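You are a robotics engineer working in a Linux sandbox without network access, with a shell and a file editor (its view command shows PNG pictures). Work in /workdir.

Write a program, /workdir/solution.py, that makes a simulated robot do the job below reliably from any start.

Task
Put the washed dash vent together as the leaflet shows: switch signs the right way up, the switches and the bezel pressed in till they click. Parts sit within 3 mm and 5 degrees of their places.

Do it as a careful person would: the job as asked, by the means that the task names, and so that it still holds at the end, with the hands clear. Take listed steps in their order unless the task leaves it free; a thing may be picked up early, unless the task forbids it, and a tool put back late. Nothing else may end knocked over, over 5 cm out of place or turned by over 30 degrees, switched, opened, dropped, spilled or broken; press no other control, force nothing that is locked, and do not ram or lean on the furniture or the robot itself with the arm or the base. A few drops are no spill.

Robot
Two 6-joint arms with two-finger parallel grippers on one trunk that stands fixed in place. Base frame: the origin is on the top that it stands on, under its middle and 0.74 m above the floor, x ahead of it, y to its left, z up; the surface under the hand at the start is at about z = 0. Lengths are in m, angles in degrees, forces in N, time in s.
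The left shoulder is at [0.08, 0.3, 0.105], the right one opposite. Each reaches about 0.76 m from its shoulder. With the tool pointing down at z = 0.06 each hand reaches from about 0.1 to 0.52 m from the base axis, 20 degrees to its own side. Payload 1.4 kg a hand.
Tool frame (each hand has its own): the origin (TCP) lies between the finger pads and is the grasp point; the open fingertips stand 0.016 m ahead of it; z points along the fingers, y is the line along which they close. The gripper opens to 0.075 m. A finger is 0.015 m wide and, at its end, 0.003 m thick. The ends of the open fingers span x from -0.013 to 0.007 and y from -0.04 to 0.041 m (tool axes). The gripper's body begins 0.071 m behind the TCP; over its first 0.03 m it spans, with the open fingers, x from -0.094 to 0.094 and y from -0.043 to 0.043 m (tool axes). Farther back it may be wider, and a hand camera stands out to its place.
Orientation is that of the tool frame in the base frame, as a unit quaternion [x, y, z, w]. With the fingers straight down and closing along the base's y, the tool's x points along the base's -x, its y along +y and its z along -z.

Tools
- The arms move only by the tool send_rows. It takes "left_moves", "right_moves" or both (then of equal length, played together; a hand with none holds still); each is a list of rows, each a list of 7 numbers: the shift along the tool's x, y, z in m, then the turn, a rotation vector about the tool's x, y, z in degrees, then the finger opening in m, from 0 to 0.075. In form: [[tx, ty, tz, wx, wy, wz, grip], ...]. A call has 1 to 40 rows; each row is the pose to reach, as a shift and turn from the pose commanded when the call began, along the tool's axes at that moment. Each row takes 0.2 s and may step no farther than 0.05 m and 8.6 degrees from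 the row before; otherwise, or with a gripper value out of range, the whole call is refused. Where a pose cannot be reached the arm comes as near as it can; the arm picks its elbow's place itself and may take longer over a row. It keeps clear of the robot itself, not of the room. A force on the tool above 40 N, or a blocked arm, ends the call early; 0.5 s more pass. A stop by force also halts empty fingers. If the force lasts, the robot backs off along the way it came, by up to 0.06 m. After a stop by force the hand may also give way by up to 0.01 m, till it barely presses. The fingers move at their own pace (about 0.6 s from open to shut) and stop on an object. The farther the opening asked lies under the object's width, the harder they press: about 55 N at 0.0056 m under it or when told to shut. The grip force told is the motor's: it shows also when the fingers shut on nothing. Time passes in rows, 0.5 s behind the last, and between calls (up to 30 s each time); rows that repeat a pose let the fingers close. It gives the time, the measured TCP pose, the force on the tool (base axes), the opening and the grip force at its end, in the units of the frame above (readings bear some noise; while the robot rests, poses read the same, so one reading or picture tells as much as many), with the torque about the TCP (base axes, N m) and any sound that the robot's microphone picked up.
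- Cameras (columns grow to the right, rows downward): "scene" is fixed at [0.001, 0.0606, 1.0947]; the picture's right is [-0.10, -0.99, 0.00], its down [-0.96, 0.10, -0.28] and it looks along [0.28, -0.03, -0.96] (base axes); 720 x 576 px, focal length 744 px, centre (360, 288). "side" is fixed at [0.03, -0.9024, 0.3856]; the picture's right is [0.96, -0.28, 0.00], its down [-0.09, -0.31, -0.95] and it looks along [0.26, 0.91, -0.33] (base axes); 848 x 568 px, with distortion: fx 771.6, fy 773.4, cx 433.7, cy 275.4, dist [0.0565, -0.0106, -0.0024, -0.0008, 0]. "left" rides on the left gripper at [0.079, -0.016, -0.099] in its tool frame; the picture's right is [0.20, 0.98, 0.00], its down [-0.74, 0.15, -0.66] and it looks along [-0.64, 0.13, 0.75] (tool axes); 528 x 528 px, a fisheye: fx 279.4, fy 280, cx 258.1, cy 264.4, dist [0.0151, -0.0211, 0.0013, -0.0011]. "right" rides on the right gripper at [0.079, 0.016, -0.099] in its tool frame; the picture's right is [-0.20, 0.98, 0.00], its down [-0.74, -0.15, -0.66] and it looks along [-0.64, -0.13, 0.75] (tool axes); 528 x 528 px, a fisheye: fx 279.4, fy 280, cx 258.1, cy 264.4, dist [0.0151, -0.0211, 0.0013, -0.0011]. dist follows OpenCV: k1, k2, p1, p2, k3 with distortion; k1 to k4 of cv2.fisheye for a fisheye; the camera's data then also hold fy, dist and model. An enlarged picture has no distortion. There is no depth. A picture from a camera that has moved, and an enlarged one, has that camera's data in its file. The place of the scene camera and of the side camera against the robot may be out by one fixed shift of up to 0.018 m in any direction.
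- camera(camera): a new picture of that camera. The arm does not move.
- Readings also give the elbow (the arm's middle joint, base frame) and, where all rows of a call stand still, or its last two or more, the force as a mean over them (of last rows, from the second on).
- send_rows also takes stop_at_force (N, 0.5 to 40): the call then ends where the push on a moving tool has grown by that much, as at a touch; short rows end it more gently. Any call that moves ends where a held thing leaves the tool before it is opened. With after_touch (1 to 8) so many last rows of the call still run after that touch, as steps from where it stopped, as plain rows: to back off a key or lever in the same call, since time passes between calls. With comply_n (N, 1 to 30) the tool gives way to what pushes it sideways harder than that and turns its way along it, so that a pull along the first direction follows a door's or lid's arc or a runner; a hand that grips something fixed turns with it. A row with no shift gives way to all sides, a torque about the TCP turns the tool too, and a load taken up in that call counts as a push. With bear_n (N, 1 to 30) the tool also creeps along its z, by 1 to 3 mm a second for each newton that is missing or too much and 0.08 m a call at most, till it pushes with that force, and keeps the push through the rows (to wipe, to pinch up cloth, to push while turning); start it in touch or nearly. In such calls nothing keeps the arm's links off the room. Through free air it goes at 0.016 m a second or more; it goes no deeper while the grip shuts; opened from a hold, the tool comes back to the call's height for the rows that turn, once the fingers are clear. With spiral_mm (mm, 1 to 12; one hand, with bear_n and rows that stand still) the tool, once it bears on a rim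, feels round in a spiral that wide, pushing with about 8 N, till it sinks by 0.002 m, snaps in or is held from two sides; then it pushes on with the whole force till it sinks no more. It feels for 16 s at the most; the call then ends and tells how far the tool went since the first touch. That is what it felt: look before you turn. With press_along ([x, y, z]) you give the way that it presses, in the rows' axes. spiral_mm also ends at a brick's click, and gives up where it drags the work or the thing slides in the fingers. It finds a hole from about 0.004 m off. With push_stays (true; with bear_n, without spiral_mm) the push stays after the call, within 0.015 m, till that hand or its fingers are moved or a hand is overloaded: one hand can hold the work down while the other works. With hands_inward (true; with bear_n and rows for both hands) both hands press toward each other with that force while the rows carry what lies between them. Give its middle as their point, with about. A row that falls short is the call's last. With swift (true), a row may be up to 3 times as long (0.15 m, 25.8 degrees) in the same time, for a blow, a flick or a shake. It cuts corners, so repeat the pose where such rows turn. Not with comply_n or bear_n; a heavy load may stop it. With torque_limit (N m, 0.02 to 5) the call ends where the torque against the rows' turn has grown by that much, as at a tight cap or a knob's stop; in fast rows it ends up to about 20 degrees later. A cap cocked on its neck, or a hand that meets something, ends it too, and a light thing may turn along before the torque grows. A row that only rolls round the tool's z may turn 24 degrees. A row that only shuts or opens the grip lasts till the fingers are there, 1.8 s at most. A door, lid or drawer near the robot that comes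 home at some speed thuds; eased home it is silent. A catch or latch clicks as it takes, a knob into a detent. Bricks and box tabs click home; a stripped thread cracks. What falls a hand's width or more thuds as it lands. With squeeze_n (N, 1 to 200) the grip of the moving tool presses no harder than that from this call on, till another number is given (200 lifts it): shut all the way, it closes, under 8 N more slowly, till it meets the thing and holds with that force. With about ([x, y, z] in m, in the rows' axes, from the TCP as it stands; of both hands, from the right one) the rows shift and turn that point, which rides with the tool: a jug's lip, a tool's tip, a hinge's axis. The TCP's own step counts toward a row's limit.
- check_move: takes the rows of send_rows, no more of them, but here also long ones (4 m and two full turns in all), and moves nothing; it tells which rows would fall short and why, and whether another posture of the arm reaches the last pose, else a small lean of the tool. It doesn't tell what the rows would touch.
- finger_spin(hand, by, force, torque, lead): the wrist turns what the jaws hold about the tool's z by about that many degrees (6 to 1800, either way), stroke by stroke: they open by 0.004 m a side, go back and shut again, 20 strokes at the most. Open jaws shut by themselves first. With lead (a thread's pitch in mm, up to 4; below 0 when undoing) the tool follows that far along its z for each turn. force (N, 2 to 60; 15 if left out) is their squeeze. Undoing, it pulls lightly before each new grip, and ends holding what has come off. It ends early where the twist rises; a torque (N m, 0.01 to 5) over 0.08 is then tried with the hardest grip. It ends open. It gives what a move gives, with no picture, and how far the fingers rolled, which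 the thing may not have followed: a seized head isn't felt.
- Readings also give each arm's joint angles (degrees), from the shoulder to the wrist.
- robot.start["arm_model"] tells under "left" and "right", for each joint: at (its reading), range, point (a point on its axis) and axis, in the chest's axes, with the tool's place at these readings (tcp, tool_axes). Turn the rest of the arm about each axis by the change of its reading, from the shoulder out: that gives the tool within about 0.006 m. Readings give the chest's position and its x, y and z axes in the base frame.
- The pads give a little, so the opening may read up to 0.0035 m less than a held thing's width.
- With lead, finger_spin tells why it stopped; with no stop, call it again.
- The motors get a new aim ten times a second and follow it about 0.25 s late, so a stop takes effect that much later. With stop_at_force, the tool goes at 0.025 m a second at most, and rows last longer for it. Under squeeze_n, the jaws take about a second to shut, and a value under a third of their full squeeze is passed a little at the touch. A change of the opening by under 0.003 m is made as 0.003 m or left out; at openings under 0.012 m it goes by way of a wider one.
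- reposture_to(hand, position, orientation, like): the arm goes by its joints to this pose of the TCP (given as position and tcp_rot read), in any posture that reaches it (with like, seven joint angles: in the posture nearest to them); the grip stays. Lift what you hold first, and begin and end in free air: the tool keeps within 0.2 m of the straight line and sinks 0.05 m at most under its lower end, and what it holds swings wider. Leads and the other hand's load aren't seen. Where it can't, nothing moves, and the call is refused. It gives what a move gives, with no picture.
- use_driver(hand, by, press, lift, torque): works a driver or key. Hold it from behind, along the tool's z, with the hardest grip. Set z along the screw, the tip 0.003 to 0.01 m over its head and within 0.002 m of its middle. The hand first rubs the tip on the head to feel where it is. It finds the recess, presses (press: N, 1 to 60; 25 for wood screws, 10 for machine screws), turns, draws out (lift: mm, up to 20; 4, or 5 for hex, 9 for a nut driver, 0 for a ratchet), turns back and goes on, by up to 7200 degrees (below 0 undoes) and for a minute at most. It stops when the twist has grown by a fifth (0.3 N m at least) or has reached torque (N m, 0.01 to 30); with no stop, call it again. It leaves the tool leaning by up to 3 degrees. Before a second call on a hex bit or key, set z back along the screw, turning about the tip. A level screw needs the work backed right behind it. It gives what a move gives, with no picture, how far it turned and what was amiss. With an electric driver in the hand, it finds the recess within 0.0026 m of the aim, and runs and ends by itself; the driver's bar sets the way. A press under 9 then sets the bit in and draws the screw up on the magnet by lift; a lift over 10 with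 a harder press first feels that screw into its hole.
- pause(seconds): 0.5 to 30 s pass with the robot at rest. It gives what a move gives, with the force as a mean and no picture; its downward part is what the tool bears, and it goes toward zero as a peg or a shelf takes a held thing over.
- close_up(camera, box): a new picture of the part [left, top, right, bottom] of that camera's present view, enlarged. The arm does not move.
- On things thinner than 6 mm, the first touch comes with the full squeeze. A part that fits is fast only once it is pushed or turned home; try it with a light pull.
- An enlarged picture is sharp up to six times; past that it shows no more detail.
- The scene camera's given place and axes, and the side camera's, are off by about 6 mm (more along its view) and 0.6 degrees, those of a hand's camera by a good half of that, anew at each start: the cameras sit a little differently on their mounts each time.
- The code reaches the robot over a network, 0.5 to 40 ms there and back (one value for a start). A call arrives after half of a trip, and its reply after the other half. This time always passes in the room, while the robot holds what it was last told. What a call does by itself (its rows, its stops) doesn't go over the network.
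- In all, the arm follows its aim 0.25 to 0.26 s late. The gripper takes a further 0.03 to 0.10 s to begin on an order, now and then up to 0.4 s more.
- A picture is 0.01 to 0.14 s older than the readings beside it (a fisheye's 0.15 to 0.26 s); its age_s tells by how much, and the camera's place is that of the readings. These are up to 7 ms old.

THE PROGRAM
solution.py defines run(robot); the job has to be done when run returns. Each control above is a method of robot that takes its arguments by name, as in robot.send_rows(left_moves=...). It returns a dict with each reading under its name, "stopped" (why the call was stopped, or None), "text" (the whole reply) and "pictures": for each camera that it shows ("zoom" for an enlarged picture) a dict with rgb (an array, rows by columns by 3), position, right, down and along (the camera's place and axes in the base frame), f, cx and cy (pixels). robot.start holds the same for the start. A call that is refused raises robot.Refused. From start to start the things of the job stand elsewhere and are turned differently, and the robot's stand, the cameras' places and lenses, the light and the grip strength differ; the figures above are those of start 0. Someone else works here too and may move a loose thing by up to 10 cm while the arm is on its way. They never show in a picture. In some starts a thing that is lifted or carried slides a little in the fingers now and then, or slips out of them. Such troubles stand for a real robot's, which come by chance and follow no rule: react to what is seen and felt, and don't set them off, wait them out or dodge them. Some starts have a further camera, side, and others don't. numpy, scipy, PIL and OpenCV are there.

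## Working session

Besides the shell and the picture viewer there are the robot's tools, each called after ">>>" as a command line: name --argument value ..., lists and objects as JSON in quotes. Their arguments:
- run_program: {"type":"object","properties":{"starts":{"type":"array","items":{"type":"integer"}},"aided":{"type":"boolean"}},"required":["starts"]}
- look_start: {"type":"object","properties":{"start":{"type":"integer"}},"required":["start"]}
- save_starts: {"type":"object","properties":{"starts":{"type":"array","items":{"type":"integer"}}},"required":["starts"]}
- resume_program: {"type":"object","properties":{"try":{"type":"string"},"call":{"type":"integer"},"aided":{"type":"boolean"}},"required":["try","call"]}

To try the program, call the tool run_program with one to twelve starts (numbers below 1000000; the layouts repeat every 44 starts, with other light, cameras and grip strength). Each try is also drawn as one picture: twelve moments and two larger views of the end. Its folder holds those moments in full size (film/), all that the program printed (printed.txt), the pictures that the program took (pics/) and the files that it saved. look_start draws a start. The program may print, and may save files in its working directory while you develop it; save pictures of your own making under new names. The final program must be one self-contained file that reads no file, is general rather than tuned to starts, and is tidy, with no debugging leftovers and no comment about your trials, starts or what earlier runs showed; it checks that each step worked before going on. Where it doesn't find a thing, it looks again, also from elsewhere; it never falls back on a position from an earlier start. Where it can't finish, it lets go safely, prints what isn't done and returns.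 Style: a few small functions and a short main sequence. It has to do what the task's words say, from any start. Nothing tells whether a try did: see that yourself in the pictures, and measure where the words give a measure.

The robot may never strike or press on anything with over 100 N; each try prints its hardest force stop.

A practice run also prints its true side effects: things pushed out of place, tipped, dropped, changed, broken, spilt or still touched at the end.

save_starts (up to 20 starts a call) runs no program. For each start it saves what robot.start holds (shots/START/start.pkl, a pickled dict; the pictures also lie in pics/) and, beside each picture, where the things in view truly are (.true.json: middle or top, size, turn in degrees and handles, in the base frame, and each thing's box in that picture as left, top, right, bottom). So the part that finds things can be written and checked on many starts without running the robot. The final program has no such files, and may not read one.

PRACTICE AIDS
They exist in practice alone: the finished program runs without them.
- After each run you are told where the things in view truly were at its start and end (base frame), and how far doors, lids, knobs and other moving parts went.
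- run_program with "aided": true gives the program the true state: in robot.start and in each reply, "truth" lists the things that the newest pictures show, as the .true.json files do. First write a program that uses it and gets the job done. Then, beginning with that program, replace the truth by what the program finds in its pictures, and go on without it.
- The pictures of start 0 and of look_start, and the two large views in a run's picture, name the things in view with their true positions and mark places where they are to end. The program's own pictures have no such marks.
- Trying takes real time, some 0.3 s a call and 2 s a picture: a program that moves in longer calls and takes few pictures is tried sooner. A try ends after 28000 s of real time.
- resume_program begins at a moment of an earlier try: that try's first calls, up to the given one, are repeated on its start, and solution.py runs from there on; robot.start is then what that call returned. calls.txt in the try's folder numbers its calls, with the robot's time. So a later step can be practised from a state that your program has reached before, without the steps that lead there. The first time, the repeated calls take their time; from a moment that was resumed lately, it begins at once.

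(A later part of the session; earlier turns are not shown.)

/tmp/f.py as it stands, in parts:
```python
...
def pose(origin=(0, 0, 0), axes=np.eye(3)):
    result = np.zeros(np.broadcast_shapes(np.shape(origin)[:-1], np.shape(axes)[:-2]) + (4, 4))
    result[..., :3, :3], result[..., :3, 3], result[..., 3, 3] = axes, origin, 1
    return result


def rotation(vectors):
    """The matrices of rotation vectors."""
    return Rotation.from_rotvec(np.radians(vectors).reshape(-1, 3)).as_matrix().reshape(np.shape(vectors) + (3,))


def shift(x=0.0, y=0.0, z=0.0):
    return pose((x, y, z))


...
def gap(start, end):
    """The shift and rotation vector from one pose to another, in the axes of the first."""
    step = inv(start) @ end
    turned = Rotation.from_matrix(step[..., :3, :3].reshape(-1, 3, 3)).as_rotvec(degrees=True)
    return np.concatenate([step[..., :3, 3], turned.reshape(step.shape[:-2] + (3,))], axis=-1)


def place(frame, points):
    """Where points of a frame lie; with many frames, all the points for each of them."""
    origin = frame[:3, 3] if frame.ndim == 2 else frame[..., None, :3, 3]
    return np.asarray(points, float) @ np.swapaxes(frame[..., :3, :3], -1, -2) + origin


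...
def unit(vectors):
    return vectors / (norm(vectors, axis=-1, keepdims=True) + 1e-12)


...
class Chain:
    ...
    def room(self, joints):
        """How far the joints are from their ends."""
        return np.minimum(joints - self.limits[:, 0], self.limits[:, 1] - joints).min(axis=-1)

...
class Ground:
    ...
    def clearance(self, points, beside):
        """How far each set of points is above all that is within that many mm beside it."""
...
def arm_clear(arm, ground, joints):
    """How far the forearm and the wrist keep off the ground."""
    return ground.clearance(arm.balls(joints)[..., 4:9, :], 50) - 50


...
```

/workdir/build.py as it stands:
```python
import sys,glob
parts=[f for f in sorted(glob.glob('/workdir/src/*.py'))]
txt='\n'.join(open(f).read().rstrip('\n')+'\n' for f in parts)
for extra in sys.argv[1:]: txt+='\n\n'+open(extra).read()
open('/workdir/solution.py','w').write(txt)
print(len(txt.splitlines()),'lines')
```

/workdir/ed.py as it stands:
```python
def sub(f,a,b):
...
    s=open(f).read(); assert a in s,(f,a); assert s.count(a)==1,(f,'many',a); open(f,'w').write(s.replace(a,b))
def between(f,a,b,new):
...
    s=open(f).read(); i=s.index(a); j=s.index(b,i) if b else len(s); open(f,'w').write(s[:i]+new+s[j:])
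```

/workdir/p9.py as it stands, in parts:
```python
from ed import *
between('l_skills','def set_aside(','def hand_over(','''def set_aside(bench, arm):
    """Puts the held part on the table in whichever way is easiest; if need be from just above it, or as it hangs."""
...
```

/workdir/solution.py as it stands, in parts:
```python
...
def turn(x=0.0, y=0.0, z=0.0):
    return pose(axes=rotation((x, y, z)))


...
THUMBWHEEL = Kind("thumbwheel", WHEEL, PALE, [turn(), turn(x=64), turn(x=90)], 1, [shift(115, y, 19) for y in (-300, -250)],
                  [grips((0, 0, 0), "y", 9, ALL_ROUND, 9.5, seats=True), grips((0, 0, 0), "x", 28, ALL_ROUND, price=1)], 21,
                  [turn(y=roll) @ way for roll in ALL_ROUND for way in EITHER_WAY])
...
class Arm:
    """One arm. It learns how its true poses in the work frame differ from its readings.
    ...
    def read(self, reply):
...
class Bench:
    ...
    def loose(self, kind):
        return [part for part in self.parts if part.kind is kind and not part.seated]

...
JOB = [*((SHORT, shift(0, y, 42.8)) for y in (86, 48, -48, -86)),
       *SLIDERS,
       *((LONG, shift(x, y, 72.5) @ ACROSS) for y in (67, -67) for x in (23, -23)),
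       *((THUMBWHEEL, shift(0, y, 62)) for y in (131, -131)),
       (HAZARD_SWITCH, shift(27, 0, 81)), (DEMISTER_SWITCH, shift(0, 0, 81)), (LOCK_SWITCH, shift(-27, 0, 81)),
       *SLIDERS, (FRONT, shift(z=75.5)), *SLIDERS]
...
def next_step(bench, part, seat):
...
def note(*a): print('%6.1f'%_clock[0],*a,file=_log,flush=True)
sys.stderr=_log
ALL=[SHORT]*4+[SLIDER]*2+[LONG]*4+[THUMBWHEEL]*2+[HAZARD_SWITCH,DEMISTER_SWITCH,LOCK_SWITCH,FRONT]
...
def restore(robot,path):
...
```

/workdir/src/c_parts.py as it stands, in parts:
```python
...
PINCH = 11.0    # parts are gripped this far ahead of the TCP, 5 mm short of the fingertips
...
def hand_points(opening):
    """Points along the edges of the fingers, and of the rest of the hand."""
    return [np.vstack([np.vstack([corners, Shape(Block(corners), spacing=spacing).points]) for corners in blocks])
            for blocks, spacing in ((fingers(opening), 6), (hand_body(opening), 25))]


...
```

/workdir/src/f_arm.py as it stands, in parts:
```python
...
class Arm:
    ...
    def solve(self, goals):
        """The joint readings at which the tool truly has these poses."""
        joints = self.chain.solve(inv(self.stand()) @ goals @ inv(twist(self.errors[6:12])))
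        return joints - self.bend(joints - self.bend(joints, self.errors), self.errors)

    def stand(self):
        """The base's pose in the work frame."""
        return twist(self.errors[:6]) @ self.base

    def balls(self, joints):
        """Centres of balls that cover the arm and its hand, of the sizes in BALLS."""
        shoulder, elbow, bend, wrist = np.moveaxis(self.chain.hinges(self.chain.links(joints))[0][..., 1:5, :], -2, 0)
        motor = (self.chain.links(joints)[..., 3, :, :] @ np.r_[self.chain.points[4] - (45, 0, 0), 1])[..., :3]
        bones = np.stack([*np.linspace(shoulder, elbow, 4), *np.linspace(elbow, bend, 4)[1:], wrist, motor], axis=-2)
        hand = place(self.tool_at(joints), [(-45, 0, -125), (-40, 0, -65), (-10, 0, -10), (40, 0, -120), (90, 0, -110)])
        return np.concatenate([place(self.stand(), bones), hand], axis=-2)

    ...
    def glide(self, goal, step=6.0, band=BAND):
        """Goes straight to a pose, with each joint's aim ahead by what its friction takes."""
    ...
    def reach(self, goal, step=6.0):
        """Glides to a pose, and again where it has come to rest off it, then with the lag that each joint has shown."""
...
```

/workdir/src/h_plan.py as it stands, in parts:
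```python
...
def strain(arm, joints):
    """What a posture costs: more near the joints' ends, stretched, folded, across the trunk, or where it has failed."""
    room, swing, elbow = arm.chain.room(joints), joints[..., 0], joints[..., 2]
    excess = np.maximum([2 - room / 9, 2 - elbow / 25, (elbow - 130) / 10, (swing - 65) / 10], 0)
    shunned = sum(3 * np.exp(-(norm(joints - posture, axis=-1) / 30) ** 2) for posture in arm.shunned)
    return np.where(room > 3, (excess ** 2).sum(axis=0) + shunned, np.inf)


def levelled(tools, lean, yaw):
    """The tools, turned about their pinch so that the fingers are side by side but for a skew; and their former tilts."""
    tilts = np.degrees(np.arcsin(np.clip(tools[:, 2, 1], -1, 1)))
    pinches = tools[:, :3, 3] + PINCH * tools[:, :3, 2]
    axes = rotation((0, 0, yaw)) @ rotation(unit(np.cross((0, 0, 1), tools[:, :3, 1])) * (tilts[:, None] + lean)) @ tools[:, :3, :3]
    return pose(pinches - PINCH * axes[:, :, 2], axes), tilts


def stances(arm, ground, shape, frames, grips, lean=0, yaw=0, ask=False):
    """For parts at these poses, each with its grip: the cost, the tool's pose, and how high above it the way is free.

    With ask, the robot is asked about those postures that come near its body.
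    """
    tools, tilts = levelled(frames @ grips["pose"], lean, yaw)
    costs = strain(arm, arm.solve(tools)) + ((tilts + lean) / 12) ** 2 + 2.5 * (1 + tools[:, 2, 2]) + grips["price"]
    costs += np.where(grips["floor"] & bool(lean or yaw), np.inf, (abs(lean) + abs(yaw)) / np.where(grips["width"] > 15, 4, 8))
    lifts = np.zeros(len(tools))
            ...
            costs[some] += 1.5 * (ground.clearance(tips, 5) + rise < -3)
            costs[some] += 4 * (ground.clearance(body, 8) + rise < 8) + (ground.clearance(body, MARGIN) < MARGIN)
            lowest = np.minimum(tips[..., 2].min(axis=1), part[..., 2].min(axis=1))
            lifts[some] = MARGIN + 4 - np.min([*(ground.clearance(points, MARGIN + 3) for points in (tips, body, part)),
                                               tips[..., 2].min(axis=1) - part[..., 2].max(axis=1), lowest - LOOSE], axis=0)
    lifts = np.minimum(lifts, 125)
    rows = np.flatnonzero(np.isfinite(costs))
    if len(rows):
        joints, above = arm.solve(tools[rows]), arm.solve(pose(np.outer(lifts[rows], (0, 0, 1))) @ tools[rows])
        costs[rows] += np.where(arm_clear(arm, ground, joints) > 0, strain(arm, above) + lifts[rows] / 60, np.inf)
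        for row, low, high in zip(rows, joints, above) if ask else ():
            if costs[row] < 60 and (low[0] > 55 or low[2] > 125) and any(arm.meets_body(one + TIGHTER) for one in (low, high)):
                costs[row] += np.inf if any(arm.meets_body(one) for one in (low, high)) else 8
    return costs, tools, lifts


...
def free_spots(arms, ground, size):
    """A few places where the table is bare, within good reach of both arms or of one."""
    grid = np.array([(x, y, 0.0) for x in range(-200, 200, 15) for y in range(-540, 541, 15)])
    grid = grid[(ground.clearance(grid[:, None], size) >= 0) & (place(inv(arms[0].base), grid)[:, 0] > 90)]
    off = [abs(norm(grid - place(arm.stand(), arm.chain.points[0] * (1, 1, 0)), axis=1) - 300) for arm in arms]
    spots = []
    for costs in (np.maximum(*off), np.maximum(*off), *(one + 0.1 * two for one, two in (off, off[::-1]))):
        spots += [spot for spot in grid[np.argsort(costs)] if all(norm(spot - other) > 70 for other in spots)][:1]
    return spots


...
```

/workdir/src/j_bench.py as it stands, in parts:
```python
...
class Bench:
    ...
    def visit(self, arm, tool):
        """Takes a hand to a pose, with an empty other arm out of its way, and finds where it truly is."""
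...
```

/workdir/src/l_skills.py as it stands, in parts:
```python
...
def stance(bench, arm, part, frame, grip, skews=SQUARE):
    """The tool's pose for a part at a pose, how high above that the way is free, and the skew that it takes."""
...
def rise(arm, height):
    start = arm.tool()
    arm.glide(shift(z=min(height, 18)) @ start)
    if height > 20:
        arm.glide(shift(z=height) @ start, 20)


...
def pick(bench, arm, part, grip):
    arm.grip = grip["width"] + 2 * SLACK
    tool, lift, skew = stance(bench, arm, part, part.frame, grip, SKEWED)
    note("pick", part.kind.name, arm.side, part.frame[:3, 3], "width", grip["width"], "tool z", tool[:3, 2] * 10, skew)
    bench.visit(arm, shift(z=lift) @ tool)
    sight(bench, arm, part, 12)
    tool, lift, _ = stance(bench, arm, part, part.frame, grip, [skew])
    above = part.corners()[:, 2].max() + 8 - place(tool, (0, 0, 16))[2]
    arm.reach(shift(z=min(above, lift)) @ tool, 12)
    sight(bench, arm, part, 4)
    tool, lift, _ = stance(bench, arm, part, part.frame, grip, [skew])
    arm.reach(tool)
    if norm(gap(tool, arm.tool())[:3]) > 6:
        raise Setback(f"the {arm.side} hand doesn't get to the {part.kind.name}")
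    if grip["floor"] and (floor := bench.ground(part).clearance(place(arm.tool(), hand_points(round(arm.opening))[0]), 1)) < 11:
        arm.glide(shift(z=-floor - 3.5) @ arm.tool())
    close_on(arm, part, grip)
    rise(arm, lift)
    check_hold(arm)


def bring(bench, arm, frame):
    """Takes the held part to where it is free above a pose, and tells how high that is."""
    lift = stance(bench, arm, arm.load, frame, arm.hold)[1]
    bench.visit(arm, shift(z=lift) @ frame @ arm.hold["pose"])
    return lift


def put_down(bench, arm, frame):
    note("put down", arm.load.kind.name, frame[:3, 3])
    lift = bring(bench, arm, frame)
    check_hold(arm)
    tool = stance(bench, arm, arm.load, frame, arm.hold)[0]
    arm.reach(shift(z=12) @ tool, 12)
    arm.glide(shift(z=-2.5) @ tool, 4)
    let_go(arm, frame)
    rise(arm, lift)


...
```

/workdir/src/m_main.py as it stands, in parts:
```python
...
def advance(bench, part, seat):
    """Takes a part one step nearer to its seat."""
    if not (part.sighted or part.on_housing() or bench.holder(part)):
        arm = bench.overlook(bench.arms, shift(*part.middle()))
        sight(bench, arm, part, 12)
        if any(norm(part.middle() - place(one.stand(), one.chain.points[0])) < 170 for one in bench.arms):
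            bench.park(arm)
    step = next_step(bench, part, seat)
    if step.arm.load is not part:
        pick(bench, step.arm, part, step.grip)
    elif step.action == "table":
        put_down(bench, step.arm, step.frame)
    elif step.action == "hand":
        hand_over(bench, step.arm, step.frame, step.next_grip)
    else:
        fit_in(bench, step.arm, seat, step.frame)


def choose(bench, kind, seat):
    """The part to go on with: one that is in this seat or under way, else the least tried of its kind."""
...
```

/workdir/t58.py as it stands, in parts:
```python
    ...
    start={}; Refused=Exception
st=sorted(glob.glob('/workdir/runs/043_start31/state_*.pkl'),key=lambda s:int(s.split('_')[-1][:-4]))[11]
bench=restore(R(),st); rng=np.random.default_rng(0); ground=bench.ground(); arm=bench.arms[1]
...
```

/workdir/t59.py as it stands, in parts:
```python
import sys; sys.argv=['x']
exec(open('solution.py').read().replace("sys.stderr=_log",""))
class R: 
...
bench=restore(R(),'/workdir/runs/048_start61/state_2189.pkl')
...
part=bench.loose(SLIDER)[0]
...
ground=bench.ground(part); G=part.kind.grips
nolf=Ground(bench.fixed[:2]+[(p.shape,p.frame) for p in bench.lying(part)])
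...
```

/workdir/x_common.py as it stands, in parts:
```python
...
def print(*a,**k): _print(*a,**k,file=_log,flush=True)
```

```bash
cd /workdir && cat >> t59.py <<'E'
import collections
for arm in bench.arms:
    tools,tilts=levelled(part.frame@G['pose'],0,0)
    for i in range(len(G)):
        ax=part.frame@G['pose'][i]
        if not(ax[2,2]<-0.5 and abs(ax[2,1])<0.5): continue
        j=arm.solve(tools[i]); st=strain(arm,j)
        if not np.isfinite(st): continue
        tips,body=(place(tools[i],p) for p in hand_points(round(G[i]['width']+12)))
        c,t,l=stances(arm,ground,part.shape,part.frame[None],G[i:i+1])
        ja=arm.solve(shift(z=l[0])@t[0])
        print(arm.side,G[i]['width'],G[i]['pose'][:3,3].round(),tools[i,:3,2].round(2)*10,j.round(),'strain %.1f'%st,'tips %.1f/%.1f'%(ground.clearance(tips,2),nolf.clearance(tips,2)),'body %.1f/%.1f'%(ground.clearance(body,4),nolf.clearance(body,4)),'arm %.0f'%arm_clear(arm,ground,j),'lift %.0f'%l[0],'above %.1f'%strain(arm,ja),ja.round())
E
python3 t59.py | tail -n +12
```

```text
all left 0
all right 0
no leaflet left 0
no leaflet right 0
left 31.5 [ 8. 10. -9.] [-1.6 -6.1 -7.8] [ 12.  57.  48.  81.  52. -95.] strain 4.2 tips -2.3/-2.3 body 21.1/21.1 arm 25 lift 52 above inf [ 12.  60.  30.  97.  52. -95.]
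left 31.5 [ 8. 10. -9.] [-1.6 -6.1 -7.8] [ 4. 64. 47. 81. 53. 75.] strain 4.6 tips -1.5/-1.5 body 3.0/3.0 arm 65 lift 63 above inf [ 4. 64. 32. 96. 53. 75.]
left 31.5 [ 7. 11. -9.] [-1.2 -4.7 -8.7] [ 16.  55.  49.  80.  62. -90.] strain 3.4 tips -1.7/-1.7 body 30.3/46.9 arm 38 lift 52 above inf [ 16.  59.  30.  95.  62. -90.]
left 31.5 [ 7. 11. -9.] [-1.2 -4.7 -8.7] [ 7. 60. 50. 79. 62. 80.] strain 5.6 tips -1.1/-1.1 body 16.9/23.9 arm 91 lift 51 above inf [ 7. 60. 38. 91. 62. 80.]
left 31.5 [ 4. 12. -9.] [-0.8 -3.1 -9.5] [ 20.  55.  48.  80.  72. -86.] strain 2.6 tips -1.0/-1.0 body 41.8/60.8 arm 62 lift 51 above inf [ 19.  59.  28.  95.  72. -86.]
left 31.5 [ 4. 12. -9.] [-0.8 -3.1 -9.5] [10. 57. 51. 78. 72. 84.] strain 6.4 tips -0.6/-0.6 body 18.0/43.2 arm -3 lift 51 above inf [10. 58. 38. 90. 72. 83.]
left 31.5 [ 2. 13. -9.] [-0.4 -1.5 -9.9] [ 23.  56.  45.  81.  82. -83.] strain 2.3 tips -0.1/-0.1 body 47.0/64.8 arm 80 lift 51 above inf [ 23.  62.  22.  98.  82. -83.]
left 31.5 [ 2. 13. -9.] [-0.4 -1.5 -9.9] [13. 55. 51. 78. 82. 87.] strain 6.3 tips 0.1/0.1 body 29.2/56.4 arm 30 lift 51 above inf [13. 57. 36. 91. 82. 87.]
left 31.5 [ 0. 13. -9.] [  0.    0.2 -10. ] [ 27.  59.  41.  84.  92. -79.] strain 2.8 tips 0.8/0.8 body 65.7/65.7 arm 90 lift 51 above inf [ 27. 102. -57. 140.  92. -79.]
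left 31.5 [ 0. 13. -9.] [  0.    0.2 -10. ] [17. 55. 49. 80. 92. 91.] strain 5.5 tips 0.7/0.7 body 38.7/66.7 arm 57 lift 51 above inf [17. 58. 32. 94. 92. 91.]
left 31.5 [-2. 13. -9.] [ 0.5  1.8 -9.8] [ 20.  56.  46.  83. 102.  94.] strain 4.6 tips -0.3/-0.3 body 48.5/64.2 arm 79 lift 51 above inf [ 20.  61.  24.  99. 102.  94.]
left 8.0 [52. 14. -8.] [-0.4 -1.5 -9.9] [ 7. 58. 46. 82. 82. 81.] strain 7.0 tips 2.1/2.1 body 58.4/58.4 arm 130 lift 51 above inf [ 7. 62. 26. 97. 82. 81.]
left 8.0 [50. 14. -8.] [  0.    0.2 -10. ] [11. 56. 47. 81. 92. 85.] strain 6.1 tips 2.8/2.8 body 60.8/68.7 arm 25 lift 51 above inf [11. 60. 28. 96. 92. 85.]
left 8.0 [48. 14. -8.] [ 0.5  1.8 -9.8] [ 15.  55.  47.  81. 102.  89.] strain 4.9 tips 1.7/1.7 body 64.4/66.2 arm 47 lift 51 above inf [ 15.  59.  27.  97. 102.  88.]
left 8.0 [45. 13. -8.] [ 0.9  3.5 -9.3] [ 18.  56.  46.  83. 112.  92.] strain 4.0 tips 0.8/0.8 body 61.8/61.8 arm 61 lift 51 above inf [ 18.  61.  24.  99. 112.  92.]
left 25.0 [ 35.  12. -13.] [-1.2 -4.7 -8.7] [ 12.  55.  49.  82.  62. -94.] strain 3.8 tips -0.8/-0.8 body 42.0/47.8 arm 38 lift 51 above inf [ 12.  58.  31.  96.  62. -94.]
left 25.0 [ 35.  12. -13.] [-1.2 -4.7 -8.7] [ 4. 62. 47. 82. 63. 76.] strain 6.0 tips -0.2/-0.2 body 24.8/24.8 arm 91 lift 51 above inf [ 4. 62. 34. 94. 63. 76.]
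left 25.0 [ 33.  13. -13.] [-0.8 -3.1 -9.5] [ 16.  54.  50.  80.  72. -90.] strain 2.7 tips -0.0/-0.0 body 42.8/61.8 arm 62 lift 51 above inf [ 16.  57.  33.  94.  72. -90.]
left 25.0 [ 33.  13. -13.] [-0.8 -3.1 -9.5] [ 7. 58. 50. 80. 72. 80.] strain 6.6 tips 0.4/0.4 body 44.2/44.2 arm 113 lift 51 above inf [ 6. 59. 36. 92. 72. 80.]
left 25.0 [ 30.  14. -13.] [-0.4 -1.5 -9.9] [ 20.  54.  49.  80.  82. -86.] strain 2.0 tips 0.9/0.9 body 65.8/65.8 arm 80 lift 51 above inf [ 20.  57.  31.  94.  82. -86.]
left 25.0 [ 30.  14. -13.] [-0.4 -1.5 -9.9] [10. 55. 51. 79. 82. 84.] strain 6.4 tips 1.1/1.1 body 45.6/57.4 arm 14 lift 51 above inf [10. 57. 36. 92. 82. 84.]
left 25.0 [ 28.  14. -13.] [  0.    0.2 -10. ] [ 24.  56.  47.  81.  92. -82.] strain 1.8 tips 1.8/1.8 body 66.8/66.8 arm 91 lift 51 above inf [ 24.  60.  28.  96.  92. -82.]
left 25.0 [ 28.  14. -13.] [  0.    0.2 -10. ] [13. 54. 51. 79. 92. 87.] strain 5.6 tips 1.8/1.8 body 67.7/67.7 arm 41 lift 51 above inf [13. 56. 36. 92. 92. 87.]
left 25.0 [ 26.  14. -13.] [ 0.5  1.8 -9.8] [ 27.  59.  43.  84. 102. -79.] strain 2.4 tips 1.0/1.0 body 54.9/54.9 arm 79 lift 51 above inf [ 27. 103. -57. 141. 102. -79.]
left 25.0 [ 26.  14. -13.] [ 0.5  1.8 -9.8] [ 17.  54.  50.  80. 102.  91.] strain 4.5 tips 0.7/0.7 body 59.8/65.2 arm 62 lift 51 above inf [ 17.  57.  33.  94. 102.  91.]
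left 25.0 [ 23.  13. -13.] [ 0.9  3.5 -9.3] [ 21.  55.  47.  83. 112.  95.] strain 3.8 tips -0.2/-0.2 body 48.6/48.6 arm 78 lift 51 above inf [ 21.  59.  28.  99. 112.  95.]
left 8.0 [-41.  11.  -8.] [-1.6 -6.1 -7.8] [ 18.  55.  52.  75.  52. -87.] strain 2.8 tips -2.3/-2.3 body 21.1/21.1 arm 45 lift 52 above inf [ 18.  57.  36.  89.  52. -87.]
left 8.0 [-43.  12.  -8.] [-1.2 -4.7 -8.7] [ 22.  55.  49.  76.  62. -84.] strain 2.6 tips -1.6/-1.6 body 47.1/47.1 arm 76 lift 52 above inf [ 21.  58.  31.  92.  62. -84.]
left 8.0 [-45.  13.  -8.] [-0.8 -3.1 -9.5] [ 25.  57.  44.  79.  72. -80.] strain 2.4 tips -0.7/-0.7 body 61.0/61.0 arm 81 lift 51 above inf [ 25. 101. -57. 137.  72. -80.]
left 8.0 [-48.  14.  -8.] [-0.4 -1.5 -9.9] [ 29.  61.  37.  84.  82. -77.] strain 3.3 tips 0.2/0.2 body 65.1/65.1 arm 98 lift 51 above inf [ 29. 101. -57. 138.  82. -77.]
left 25.0 [-19.  11. -13.] [-1.6 -6.1 -7.8] [ 15.  54.  53.  77.  52. -91.] strain 3.0 tips -2.5/-2.5 body 20.9/20.9 arm 43 lift 52 above inf [ 15.  56.  38.  90.  52. -91.]
left 25.0 [-19.  11. -13.] [-1.6 -6.1 -7.8] [ 8. 61. 54. 75. 52. 79.] strain 3.5 tips -1.7/-1.7 body -1.2/2.8 arm 66 lift 57 above inf [ 7. 59. 44. 87. 52. 79.]
left 25.0 [-21.  12. -13.] [-1.2 -4.7 -8.7] [ 19.  54.  52.  76.  62. -87.] strain 2.5 tips -1.8/-1.8 body 46.9/46.9 arm 56 lift 52 above inf [ 19.  56.  36.  91.  62. -87.]
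left 25.0 [-21.  12. -13.] [-1.2 -4.7 -8.7] [10. 57. 55. 74. 62. 83.] strain 4.7 tips -1.2/-1.2 body 14.1/23.8 arm -24 lift 51 above inf [10. 56. 45. 85. 62. 83.]
left 25.0 [-23.  13. -13.] [-0.8 -3.1 -9.5] [ 23.  54.  49.  78.  72. -83.] strain 2.1 tips -1.0/-1.0 body 60.8/60.8 arm 80 lift 51 above inf [ 23.  58.  31.  93.  72. -83.]
left 25.0 [-23.  13. -13.] [-0.8 -3.1 -9.5] [13. 55. 55. 75. 72. 87.] strain 5.5 tips -0.5/-0.5 body 43.2/43.2 arm 15 lift 51 above inf [13. 55. 44. 86. 72. 87.]
left 25.0 [-26.  14. -13.] [-0.4 -1.5 -9.9] [ 26.  57.  45.  81.  82. -79.] strain 2.2 tips -0.0/-0.0 body 64.9/64.9 arm 97 lift 51 above inf [ 26. 101. -57. 139.  82. -80.]
left 25.0 [-26.  14. -13.] [-0.4 -1.5 -9.9] [16. 54. 53. 76. 82. 90.] strain 5.6 tips 0.2/0.2 body 36.3/56.4 arm 47 lift 51 above inf [16. 55. 40. 89. 82. 90.]
left 25.0 [-28.  14. -13.] [  0.    0.2 -10. ] [20. 54. 50. 79. 92. 94.] strain 4.9 tips 0.8/0.8 body 51.5/66.8 arm 75 lift 51 above inf [20. 56. 34. 93. 92. 94.]
left 25.0 [-30.  14. -13.] [ 0.5  1.8 -9.8] [ 24.  56.  45.  84. 102.  98.] strain 4.5 tips -0.2/-0.2 body 64.2/64.2 arm 95 lift 51 above inf [ 24.  62.  22. 101. 102.  98.]
right 31.5 [-8. 10. -9.] [ 1.7  6.3 -7.5] [ 41.  56.  51.  32.  69. -30.] strain 1.1 tips -2.4/-2.4 body -3.2/-3.2 arm 116 lift 52 above 2.8 [ 41.  57.  37.  45.  69. -30.]
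right 25.0 [ 19.  11. -13.] [ 1.7  6.3 -7.5] [ 43.  65.  33.  40.  70. -28.] strain 2.9 tips -1.6/-1.6 body -2.4/-2.4 arm 106 lift 52 above inf [ 43. 104. -58.  92.  70. -28.]
right 25.0 [-35.  12. -13.] [ 1.3  5.  -8.6] [ 41.  60.  40.  49.  74. -33.] strain 2.6 tips -1.9/-1.9 body 22.7/22.7 arm 116 lift 52 above inf [ 41. 102. -58. 105.  74. -33.]
right 25.0 [-37.  11. -13.] [ 1.7  6.3 -7.5] [ 40.  49.  65.  26.  68. -31.] strain 0.3 tips -2.6/-2.6 body -3.4/-3.4 arm 114 lift 53 above 0.9 [ 39.  47.  55.  38.  68. -32.]
```

```bash
cd /workdir && cat src/a_math.py src/e_kin.py; cat ed.py; cat x_r1.py
```

```text
"""Assembles the dash vent as its leaflet shows.

Lengths are in mm and angles in degrees; a pose is a 4 x 4 matrix. Parts are found by fitting their
edges in pictures. The hand cameras guide every grasp and every placing, and check each result.
"""
import contextlib
import functools
import itertools

import cv2
import numpy as np
from numpy.linalg import inv, norm
from scipy.spatial import ConvexHull
from scipy.spatial.transform import Rotation


# ---------------------------------------------------------------- poses

def pose(origin=(0, 0, 0), axes=np.eye(3)):
    result = np.zeros(np.broadcast_shapes(np.shape(origin)[:-1], np.shape(axes)[:-2]) + (4, 4))
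    result[..., :3, :3], result[..., :3, 3], result[..., 3, 3] = axes, origin, 1
    return result


def rotation(vectors):
    """The matrices of rotation vectors."""
    return Rotation.from_rotvec(np.radians(vectors).reshape(-1, 3)).as_matrix().reshape(np.shape(vectors) + (3,))


def shift(x=0.0, y=0.0, z=0.0):
    return pose((x, y, z))


def turn(x=0.0, y=0.0, z=0.0):
    return pose(axes=rotation((x, y, z)))


def yaws(angles):
    """Turns about z."""
    return pose(axes=rotation(np.outer(angles, (0, 0, 1))))


def twist(steps):
    """The poses of shifts with rotation vectors."""
    steps = np.asarray(steps, float)
    return pose(steps[..., :3], rotation(steps[..., 3:]))


def gap(start, end):
    """The shift and rotation vector from one pose to another, in the axes of the first."""
    step = inv(start) @ end
    turned = Rotation.from_matrix(step[..., :3, :3].reshape(-1, 3, 3)).as_rotvec(degrees=True)
    return np.concatenate([step[..., :3, 3], turned.reshape(step.shape[:-2] + (3,))], axis=-1)


def place(frame, points):
    """Where points of a frame lie; with many frames, all the points for each of them."""
    origin = frame[:3, 3] if frame.ndim == 2 else frame[..., None, :3, 3]
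    return np.asarray(points, float) @ np.swapaxes(frame[..., :3, :3], -1, -2) + origin


def upright(frame):
    """A pose, set level on the table."""
    return shift(*frame[:2, 3]) @ turn(z=np.degrees(np.arctan2(frame[1, 0], frame[0, 0])))


def unit(vectors):
    return vectors / (norm(vectors, axis=-1, keepdims=True) + 1e-12)


def carry(frame):
    """The matrix that tells a small shift and turn in the axes of this pose."""
    back = frame[:3, :3].T
    lever = np.radians(np.cross(np.eye(3), frame[:3, 3])).T
    return np.block([[back, back @ lever], [np.zeros((3, 3)), back]])


def spread(*sizes):
    """The covariance of independent errors of these sizes."""
    return np.diag(np.square(np.array(sizes, float)))


def told_in(frame, doubt):
    """The covariance of a small shift and turn, told in the axes of this pose."""
    return carry(frame) @ doubt @ carry(frame).T

# ---------------------------------------------------------------- kinematics

class Chain:
    """An arm: a swing about the upright, three joints that bend it in a plane, and a wrist of two.

    Its methods take one posture or many. Points and axes are kept as they lie with all joints at zero.
    """

    def __init__(self, model, chest):
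        self.used = [i for i, (low, high) in enumerate(model["range"]) if high > low]
        at, self.limits, points, axes = (np.array(model[key], float)[self.used] for key in ("at", "range", "point", "axis"))
        self.points, self.axes = place(chest, points * 1000), unit(axes @ chest[:3, :3].T)
        links = self.links(-at)
        self.tool = links[5] @ chest @ pose(np.array(model["tcp"]) * 1000, rotation(
            Rotation.from_matrix(np.array(model["tool_axes"]).T).as_rotvec(degrees=True)))
        self.points, self.axes = self.hinges(links)
        self.points[4], self.axes = self.points[5], self.axes.round()
        self.points[:, 1] = self.points[0, 1]

    def links(self, joints):
        """How each link has moved from where it is with all joints at zero."""
        turned = rotation(joints[..., None] * self.axes)
        links = pose(self.points - (turned @ self.points[..., None])[..., 0], turned)
        for i in range(1, 6):
            links[..., i, :, :] = links[..., i - 1, :, :] @ links[..., i, :, :]
        return links

    def hinges(self, links):
        """A point on each joint's axis, and that axis."""
        points, axes = ((links[..., :3, :3] @ vectors[..., None])[..., 0] for vectors in (self.points, self.axes))
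        return points + links[..., :3, 3], axes

    def forward(self, joints):
        return self.links(joints)[..., 5, :, :] @ self.tool

    def solve(self, goals):
        """The joint angles for poses of the tool; where one is too far, the elbow is beyond its end."""
        last = goals @ inv(self.tool)
        wrist = last[..., :3, :3] @ self.points[5] + last[..., :3, 3] - self.points[0]
        swing = np.degrees(np.arctan2(wrist[..., 1], wrist[..., 0]))
        rest, side = rotation(swing[..., None] * (0, 0, -1)) @ last[..., :3, :3], self.axes[4, 0]
        pitch = np.arctan2(side * rest[..., 0, 1], side * rest[..., 2, 1])
        shoulder, upper, fore, hand = np.diff(self.points[:5] @ (1j, 0, 1))
        reach = wrist[..., 2] + 1j * norm(wrist[..., :2], axis=-1) - shoulder - hand * np.exp(1j * pitch)
        cosine = (abs(reach) ** 2 - abs(upper) ** 2 - abs(fore) ** 2) / (2 * abs(upper * fore))
        elbow = np.where(cosine < 0.99, np.arccos(np.clip(cosine, -1, 1)) - np.angle(fore / upper), -1)
        lean = np.angle(reach / (upper + fore * np.exp(1j * elbow)))
        joints = np.degrees([np.radians(swing) * self.axes[0, 2], lean, elbow, pitch - lean - elbow,
                             np.arccos(np.clip(rest[..., 1, 1], -1, 1)),
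                             np.arctan2(side * rest[..., 1, 0], -side * rest[..., 1, 2])])
        return (np.moveaxis(joints, 0, -1) + 180) % 360 - 180

    def room(self, joints):
        """How far the joints are from their ends."""
        return np.minimum(joints - self.limits[:, 0], self.limits[:, 1] - joints).min(axis=-1)

    def loads(self, joints):
        """The torque of the arm's own weight on each joint, in N m."""
        links = self.links(joints)
        points, axes = self.hinges(links)
        hand = (links[..., 5, :, :] @ self.tool @ (0, 0, -110, 1))[..., :3]
        centres = np.stack([points[..., 1:3, :].mean(axis=-2), points[..., 2:4, :].mean(axis=-2), points[..., 4, :], hand], axis=-2)
        levers = np.cross(centres[..., None, :, :] - points[..., None, :], axes[..., None, :])[..., 2]
        return (levers * (np.array([1, 2, 3, 5]) >= np.arange(6)[:, None])) @ (1.5, 1.0, 0.5, 0.9) * 0.00981
def sub(f,a,b):
    f='/workdir/src/'+f.removesuffix('.py')+'.py' if '/' not in f else f
    s=open(f).read(); assert a in s,(f,a); assert s.count(a)==1,(f,'many',a); open(f,'w').write(s.replace(a,b))
def between(f,a,b,new):
    f='/workdir/src/'+f.removesuffix('.py')+'.py' if '/' not in f else f
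    s=open(f).read(); i=s.index(a); j=s.index(b,i) if b else len(s); open(f,'w').write(s[:i]+new+s[j:])
_run=run; _persist=persist
def persist(bench,action,*a,**k):
    r=_persist(bench,action,*a,**k)
    if action is install: note('done' if r else 'FAILED',a[0].name,a[1][:2,3],'real %.0f'%(time.time()-_t0)); keep(bench)
    return r
def run(robot): _run(Spy(robot))
```

```bash
cd /workdir && cat > p10.py <<'E'
from ed import *
sub('h_plan','''def stances(arm, ground''','''def lifted(arm, tools, heights):
    """The tools that much higher. Where the wrist couldn't bend so far there, they lean outward about their pinch."""
    tools = pose(np.multiply.outer(heights, (0, 0, 1))) @ tools
    pinches = (tools @ (0, 0, PINCH, 1))[..., :3]
    axes = unit(np.cross(pinches - arm.shoulder(), (0, 0, 1)))
    leaned = pose(pinches, rotation(np.multiply.outer((0, 5, 10, 15), axes))) @ pose(-pinches) @ tools
    return np.choose((arm.chain.room(arm.solve(leaned)) > 3).argmax(axis=0)[..., None, None], leaned)


def stances(arm, ground''')
sub('h_plan','''        joints, above = arm.solve(tools[rows]), arm.solve(pose(np.outer(lifts[rows], (0, 0, 1))) @ tools[rows])
        costs[rows] += np.where(arm_clear(arm, ground, joints) > 0, strain(arm, above) + lifts[rows] / 60, np.inf)
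''','''        higher = lifted(arm, tools[rows], lifts[rows])
        joints, above = arm.solve(tools[rows]), arm.solve(higher)
        costs[rows] += lifts[rows] / 60 + norm(gap(tools[rows], higher)[:, 3:], axis=1)
        costs[rows] += np.where(arm_clear(arm, ground, joints) > 0, strain(arm, above), np.inf)
''')
sub('h_plan','''place(arm.stand(), arm.chain.points[0] * (1, 1, 0)), axis=1)''','''arm.shoulder() * (1, 1, 0), axis=1)''')
sub('f_arm','''    def balls(self, joints):''','''    def shoulder(self):
        return place(self.stand(), self.chain.points[0])

    def balls(self, joints):''')
sub('m_main','place(one.stand(), one.chain.points[0])','one.shoulder()')
sub('l_skills','''    arm.glide(shift(z=min(height, 18)) @ start)
    if height > 20:
        arm.glide(shift(z=height) @ start, 20)''','''    arm.glide(lifted(arm, start, min(height, 18)))
    if height > 20:
        arm.glide(lifted(arm, start, height), 20)''')
sub('l_skills','''    bench.visit(arm, shift(z=lift) @ tool)
''','''    bench.visit(arm, lifted(arm, tool, lift))
''')
sub('l_skills','''    arm.reach(shift(z=min(above, lift)) @ tool, 12)''','''    arm.reach(lifted(arm, tool, min(above, lift)), 12)''')
between('l_skills','def bring(bench','def put_down','''def bring(bench, arm, frame):
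    """Takes the held part to where it is free above a pose, and tells how high that is."""
    tool, lift, _ = stance(bench, arm, arm.load, frame, arm.hold)
    bench.visit(arm, lifted(arm, tool, lift))
    return lift


''')
E
cp -r src bak/src_pre10; python3 p10.py; python3 build.py x_dev.py x_r1.py; python3 t59.py | head -60 | cut -c1-200; grep -n "bring" src/*.py
```

```text
2036 lines
[[  0.3  -0.1   1.  241.5]
 [  1.    0.   -0.3 243.5]
 [  0.    1.    0.1   5.1]
 [  0.    0.    0.    1. ]] [[  1.    0.    0.  288. ]
 [ -0.    1.    0.   84.7]
 [  0.    0.    1.    0. ]
 [  0.    0.    0.    1. ]] [-58.7 158.5   4.2]
base [[   1.     0.     0.  -270.9]
 [  -0.     1.     0.   117.7]
 [   0.     0.     1.     0. ]
 [   0.     0.     0.     1. ]]
all left 37
  10.5 (0, 0) 25.0 [ 28.  14. -13.] [ 0.  0. -1.] [ 24.  56.  47.  81.  92. -82.] 50.85185465884194 body cl [66.8, 66.8, 66.8] arm 91.0
  10.8 (0, 0) 25.0 [ 30.  14. -13.] [-0.  -0.1 -1. ] [ 20.  54.  49.  80.  82. -86.] 50.85185465884194 body cl [65.8, 65.8, 65.8] arm 80.0
  11.2 (0, 0) 25.0 [-26.  14. -13.] [-0.  -0.1 -1. ] [ 26.  57.  45.  81.  82. -79.] 50.85185465884194 body cl [64.9, 64.9, 64.9] arm 97.0
  11.5 (0, 0) 25.0 [-23.  13. -13.] [-0.1 -0.3 -0.9] [ 23.  54.  49.  78.  72. -83.] 50.971316315867035 body cl [61.8, 61.8, 61.8] arm 81.0
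  11.7 (0, 0) 25.0 [ 26.  14. -13.] [ 0.1  0.2 -1. ] [ 27.  59.  43.  84. 102. -79.] 50.85185465884194 body cl [54.9, 54.9, 54.9] arm 79.0
  11.9 (0, 0) 31.5 [ 2. 13. -9.] [-0.  -0.1 -1. ] [ 23.  56.  45.  81.  82. -83.] 50.85185465884194 body cl [64.9, 64.9, 47.1] arm 80.0
  12.3 (0, 0) 25.0 [ 33.  13. -13.] [-0.1 -0.3 -0.9] [ 16.  54.  50.  80.  72. -90.] 50.85185465884194 body cl [61.8, 42.8, 42.8] arm 62.0
  12.8 (0, 0) 25.0 [-21.  12. -13.] [-0.1 -0.5 -0.9] [ 19.  54.  52.  77.  62. -87.] 51.79893230402081 body cl [48.7, 48.7, 48.7] arm 58.0
  12.9 (0, 0) 31.5 [ 0. 13. -9.] [ 0.  0. -1.] [ 27.  59.  41.  84.  92. -79.] 50.85185465884194 body cl [65.7, 65.7, 65.7] arm 90.0
  13.0 (0, 0) 31.5 [ 4. 12. -9.] [-0.1 -0.3 -0.9] [ 20.  55.  48.  80.  72. -86.] 50.980652363370616 body cl [61.8, 42.8, 42.8] arm 63.0
all right 1
  12.4 (0, 0) 25.0 [-35.  12. -13.] [ 0.1  0.5 -0.9] [ 41.  60.  39.  49.  74. -33.] 51.948174825533734 body cl [24.7, 24.7, 24.7] arm 116.0
no leaflet left 40
  10.5 (0, 0) 25.0 [ 28.  14. -13.] [ 0.  0. -1.] [ 24.  56.  47.  81.  92. -82.] 50.85185465884194 body cl [66.8, 66.8, 66.8] arm 91.0
  10.8 (0, 0) 25.0 [ 30.  14. -13.] [-0.  -0.1 -1. ] [ 20.  54.  49.  80.  82. -86.] 50.85185465884194 body cl [65.8, 65.8, 65.8] arm 80.0
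  11.2 (0, 0) 25.0 [-26.  14. -13.] [-0.  -0.1 -1. ] [ 26.  57.  45.  81.  82. -79.] 50.85185465884194 body cl [64.9, 64.9, 64.9] arm 97.0
  11.5 (0, 0) 25.0 [-23.  13. -13.] [-0.1 -0.3 -0.9] [ 23.  54.  49.  78.  72. -83.] 50.971316315867035 body cl [61.8, 61.8, 61.8] arm 81.0
  11.7 (0, 0) 25.0 [ 26.  14. -13.] [ 0.1  0.2 -1. ] [ 27.  59.  43.  84. 102. -79.] 50.85185465884194 body cl [54.9, 54.9, 54.9] arm 79.0
  11.9 (0, 0) 31.5 [ 2. 13. -9.] [-0.  -0.1 -1. ] [ 23.  56.  45.  81.  82. -83.] 50.85185465884194 body cl [64.9, 64.9, 47.1] arm 80.0
  12.3 (0, 0) 25.0 [ 33.  13. -13.] [-0.1 -0.3 -0.9] [ 16.  54.  50.  80.  72. -90.] 50.85185465884194 body cl [61.8, 42.8, 42.8] arm 62.0
  12.8 (0, 0) 25.0 [-21.  12. -13.] [-0.1 -0.5 -0.9] [ 19.  54.  52.  77.  62. -87.] 51.79893230402081 body cl [48.7, 48.7, 48.7] arm 58.0
  12.9 (0, 0) 31.5 [ 0. 13. -9.] [ 0.  0. -1.] [ 27.  59.  41.  84.  92. -79.] 50.85185465884194 body cl [65.7, 65.7, 65.7] arm 90.0
  13.0 (0, 0) 31.5 [ 4. 12. -9.] [-0.1 -0.3 -0.9] [ 20.  55.  48.  80.  72. -86.] 50.980652363370616 body cl [61.8, 42.8, 42.8] arm 63.0
no leaflet right 1
  12.4 (0, 0) 25.0 [-35.  12. -13.] [ 0.1  0.5 -0.9] [ 41.  60.  39.  49.  74. -33.] 51.948174825533734 body cl [24.7, 24.7, 24.7] arm 116.0
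left 31.5 [ 8. 10. -9.] [-1.6 -6.1 -7.8] [ 12.  57.  48.  81.  52. -95.] strain 4.2 tips -2.3/-2.3 body 21.1/21.1 arm 25 lift 52 above inf [ 12.  60.  30.  97.  52. -95.]
left 31.5 [ 8. 10. -9.] [-1.6 -6.1 -7.8] [ 4. 64. 47. 81. 53. 75.] strain 4.6 tips -1.5/-1.5 body 3.0/3.0 arm 65 lift 63 above inf [ 4. 64. 32. 96. 53. 75.]
left 31.5 [ 7. 11. -9.] [-1.2 -4.7 -8.7] [ 16.  55.  49.  80.  62. -90.] strain 3.4 tips -1.7/-1.7 body 30.3/46.9 arm 38 lift 52 above inf [ 16.  59.  30.  95.  62. -90.]
left 31.5 [ 7. 11. -9.] [-1.2 -4.7 -8.7] [ 7. 60. 50. 79. 62. 80.] strain 5.6 tips -1.1/-1.1 body 16.9/23.9 arm 91 lift 51 above inf [ 7. 60. 38. 91. 62. 80.]
left 31.5 [ 4. 12. -9.] [-0.8 -3.1 -9.5] [ 20.  55.  48.  80.  72. -86.] strain 2.6 tips -1.0/-1.0 body 41.8/60.8 arm 62 lift 51 above inf [ 19.  59.  28.  95.  72. -86.]
left 31.5 [ 4. 12. -9.] [-0.8 -3.1 -9.5] [10. 57. 51. 78. 72. 84.] strain 6.4 tips -0.6/-0.6 body 18.0/43.2 arm -3 lift 51 above inf [10. 58. 38. 90. 72. 83.]
left 31.5 [ 2. 13. -9.] [-0.4 -1.5 -9.9] [ 23.  56.  45.  81.  82. -83.] strain 2.3 tips -0.1/-0.1 body 47.0/64.8 arm 80 lift 51 above inf [ 23.  62.  22.  98.  82. -83.]
left 31.5 [ 2. 13. -9.] [-0.4 -1.5 -9.9] [13. 55. 51. 78. 82. 87.] strain 6.3 tips 0.1/0.1 body 29.2/56.4 arm 30 lift 51 above inf [13. 57. 36. 91. 82. 87.]
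left 31.5 [ 0. 13. -9.] [  0.    0.2 -10. ] [ 27.  59.  41.  84.  92. -79.] strain 2.8 tips 0.8/0.8 body 65.7/65.7 arm 90 lift 51 above inf [ 27. 102. -57. 140.  92. -79.]
left 31.5 [ 0. 13. -9.] [  0.    0.2 -10. ] [17. 55. 49. 80. 92. 91.] strain 5.5 tips 0.7/0.7 body 38.7/66.7 arm 57 lift 51 above inf [17. 58. 32. 94. 92. 91.]
left 31.5 [-2. 13. -9.] [ 0.5  1.8 -9.8] [ 20.  56.  46.  83. 102.  94.] strain 4.6 tips -0.3/-0.3 body 48.5/64.2 arm 79 lift 51 above inf [ 20.  61.  24.  99. 102.  94.]
left 8.0 [52. 14. -8.] [-0.4 -1.5 -9.9] [ 7. 58. 46. 82. 82. 81.] strain 7.0 tips 2.1/2.1 body 58.4/58.4 arm 130 lift 51 above inf [ 7. 62. 26. 97. 82. 81.]
left 8.0 [50. 14. -8.] [  0.    0.2 -10. ] [11. 56. 47. 81. 92. 85.] strain 6.1 tips 2.8/2.8 body 60.8/68.7 arm 25 lift 51 above inf [11. 60. 28. 96. 92. 85.]
left 8.0 [48. 14. -8.] [ 0.5  1.8 -9.8] [ 15.  55.  47.  81. 102.  89.] strain 4.9 tips 1.7/1.7 body 64.4/66.2 arm 47 lift 51 above inf [ 15.  59.  27.  97. 102.  88.]
left 8.0 [45. 13. -8.] [ 0.9  3.5 -9.3] [ 18.  56.  46.  83. 112.  92.] strain 4.0 tips 0.8/0.8 body 61.8/61.8 arm 61 lift 51 above inf [ 18.  61.  24.  99. 112.  92.]
left 25.0 [ 35.  12. -13.] [-1.2 -4.7 -8.7] [ 12.  55.  49.  82.  62. -94.] strain 3.8 tips -0.8/-0.8 body 42.0/47.8 arm 38 lift 51 above inf [ 12.  58.  31.  96.  62. -94.]
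left 25.0 [ 35.  12. -13.] [-1.2 -4.7 -8.7] [ 4. 62. 47. 82. 63. 76.] strain 6.0 tips -0.2/-0.2 body 24.8/24.8 arm 91 lift 51 above inf [ 4. 62. 34. 94. 63. 76.]
left 25.0 [ 33.  13. -13.] [-0.8 -3.1 -9.5] [ 16.  54.  50.  80.  72. -90.] strain 2.7 tips -0.0/-0.0 body 42.8/61.8 arm 62 lift 51 above inf [ 16.  57.  33.  94.  72. -90.]
left 25.0 [ 33.  13. -13.] [-0.8 -3.1 -9.5] [ 7. 58. 50. 80. 72. 80.] strain 6.6 tips 0.4/0.4 body 44.2/44.2 arm 113 lift 51 above inf [ 6. 59. 36. 92. 72. 80.]
left 25.0 [ 30.  14. -13.] [-0.4 -1.5 -9.9] [ 20.  54.  49.  80.  82. -86.] strain 2.0 tips 0.9/0.9 body 65.8/65.8 arm 80 lift 51 above inf [ 20.  57.  31.  94.  82. -86.]
left 25.0 [ 30.  14. -13.] [-0.4 -1.5 -9.9] [10. 55. 51. 79. 82. 84.] strain 6.4 tips 1.1/1.1 body 45.6/57.4 arm 14 lift 51 above inf [10. 57. 36. 92. 82. 84.]
left 25.0 [ 28.  14. -13.] [  0.    0.2 -10. ] [ 24.  56.  47.  81.  92. -82.] strain 1.8 tips 1.8/1.8 body 66.8/66.8 arm 91 lift 51 above inf [ 24.  60.  28.  96.  92. -82.]
left 25.0 [ 28.  14. -13.] [  0.    0.2 -10. ] [13. 54. 51. 79. 92. 87.] strain 5.6 tips 1.8/1.8 body 67.7/67.7 arm 41 lift 51 above inf [13. 56. 36. 92. 92. 87.]
src/l_skills.py:74:def bring(bench, arm, frame):
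src/l_skills.py:83:    lift = bring(bench, arm, frame)
src/l_skills.py:177:    bring(bench, arm, mouth)Exception ignored on flushing sys.stdout:
BrokenPipeError: [Errno 32] Broken pipe
```

```bash
cd /workdir && ls shots | tr '\n' ' '; nproc; cat > t60.py <<'E'
import sys; sys.argv=['x']
exec(open('solution.py').read().replace("sys.stderr=_log",""))
import glob, collections, multiprocessing as mp
class R: 
    start={}; Refused=Exception
Arm.meets_body=lambda s,p: False
def note(*a): pass
def one(args):
    st,seed=args
    bench=restore(R(),st); rng=np.random.default_rng(seed); out=[]
    for kind,seat in (JOB[0],JOB[4],JOB[6],JOB[10],JOB[12]):
        P=bench.loose(kind)
        if not P: continue
        part=P[0]; old=part.frame; ground=bench.ground(part)
        for n in range(3):
            for _ in range(1000):
                xy=rng.uniform((-210,-480),(340,480))
                fr=shift(*xy)@turn(z=rng.uniform(0,360))@kind.rests[0 if kind is THUMBWHEEL or rng.random()<0.6 else rng.integers(len(kind.rests))]
                b=place(inv(bench.base),fr[:3,3])
                if ground.clearance(place(fr,kind.shape.points)*(1,1,0),10)>=0 and b[0]>60 and min(norm((fr[:3,3]-a.shoulder())[:2]) for a in bench.arms)<560: break
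            part.frame=fr
            try: s=next_step(bench,part,seat); r='ok'
            except Setback as e: r='inf'
            out.append((kind.name,r,b[:2].round(),fr[:2,3].round(),[round(norm((fr[:3,3]-a.shoulder())[:2])) for a in bench.arms],fr[2,:3].round(1),fr[:2,0].round(1),st[-26:]))
        part.frame=old
    return out
sts=[sorted(glob.glob(d+'/state_*.pkl'),key=lambda s:int(s.split('_')[-1][:-4]))[0] for d in sorted(glob.glob('/workdir/runs/048_start*'))]
with mp.Pool(4) as p: res=sum(p.map(one,[(s,k+100*i) for i,s in enumerate(sts) for k in range(2)]),[])
print(collections.Counter((r[0],r[1]) for r in res))
for r in res:
    if r[1]!='ok': print(*r)
E
OMP_NUM_THREADS=1 timeout 570 python3 t60.py
```

```text
0 1 10 11 12 13 14 15 16 17 18 19 2 20 21 22 23 24 25 26 27 28 29 3 30 31 32 33 4 5 6 7 8 9 2
Counter({('slider vane', 'ok'): 72, ('long vane', 'ok'): 72, ('thumbwheel', 'ok'): 72, ('hazard switch', 'ok'): 72, ('short vane', 'ok'): 71, ('short vane', 'inf'): 1})
short vane inf [ 544. -546.] [ 272. -430.] [985, 526] [0. 1. 0.] [-0.6 -0.8] /048_start61/state_504.pkl
```

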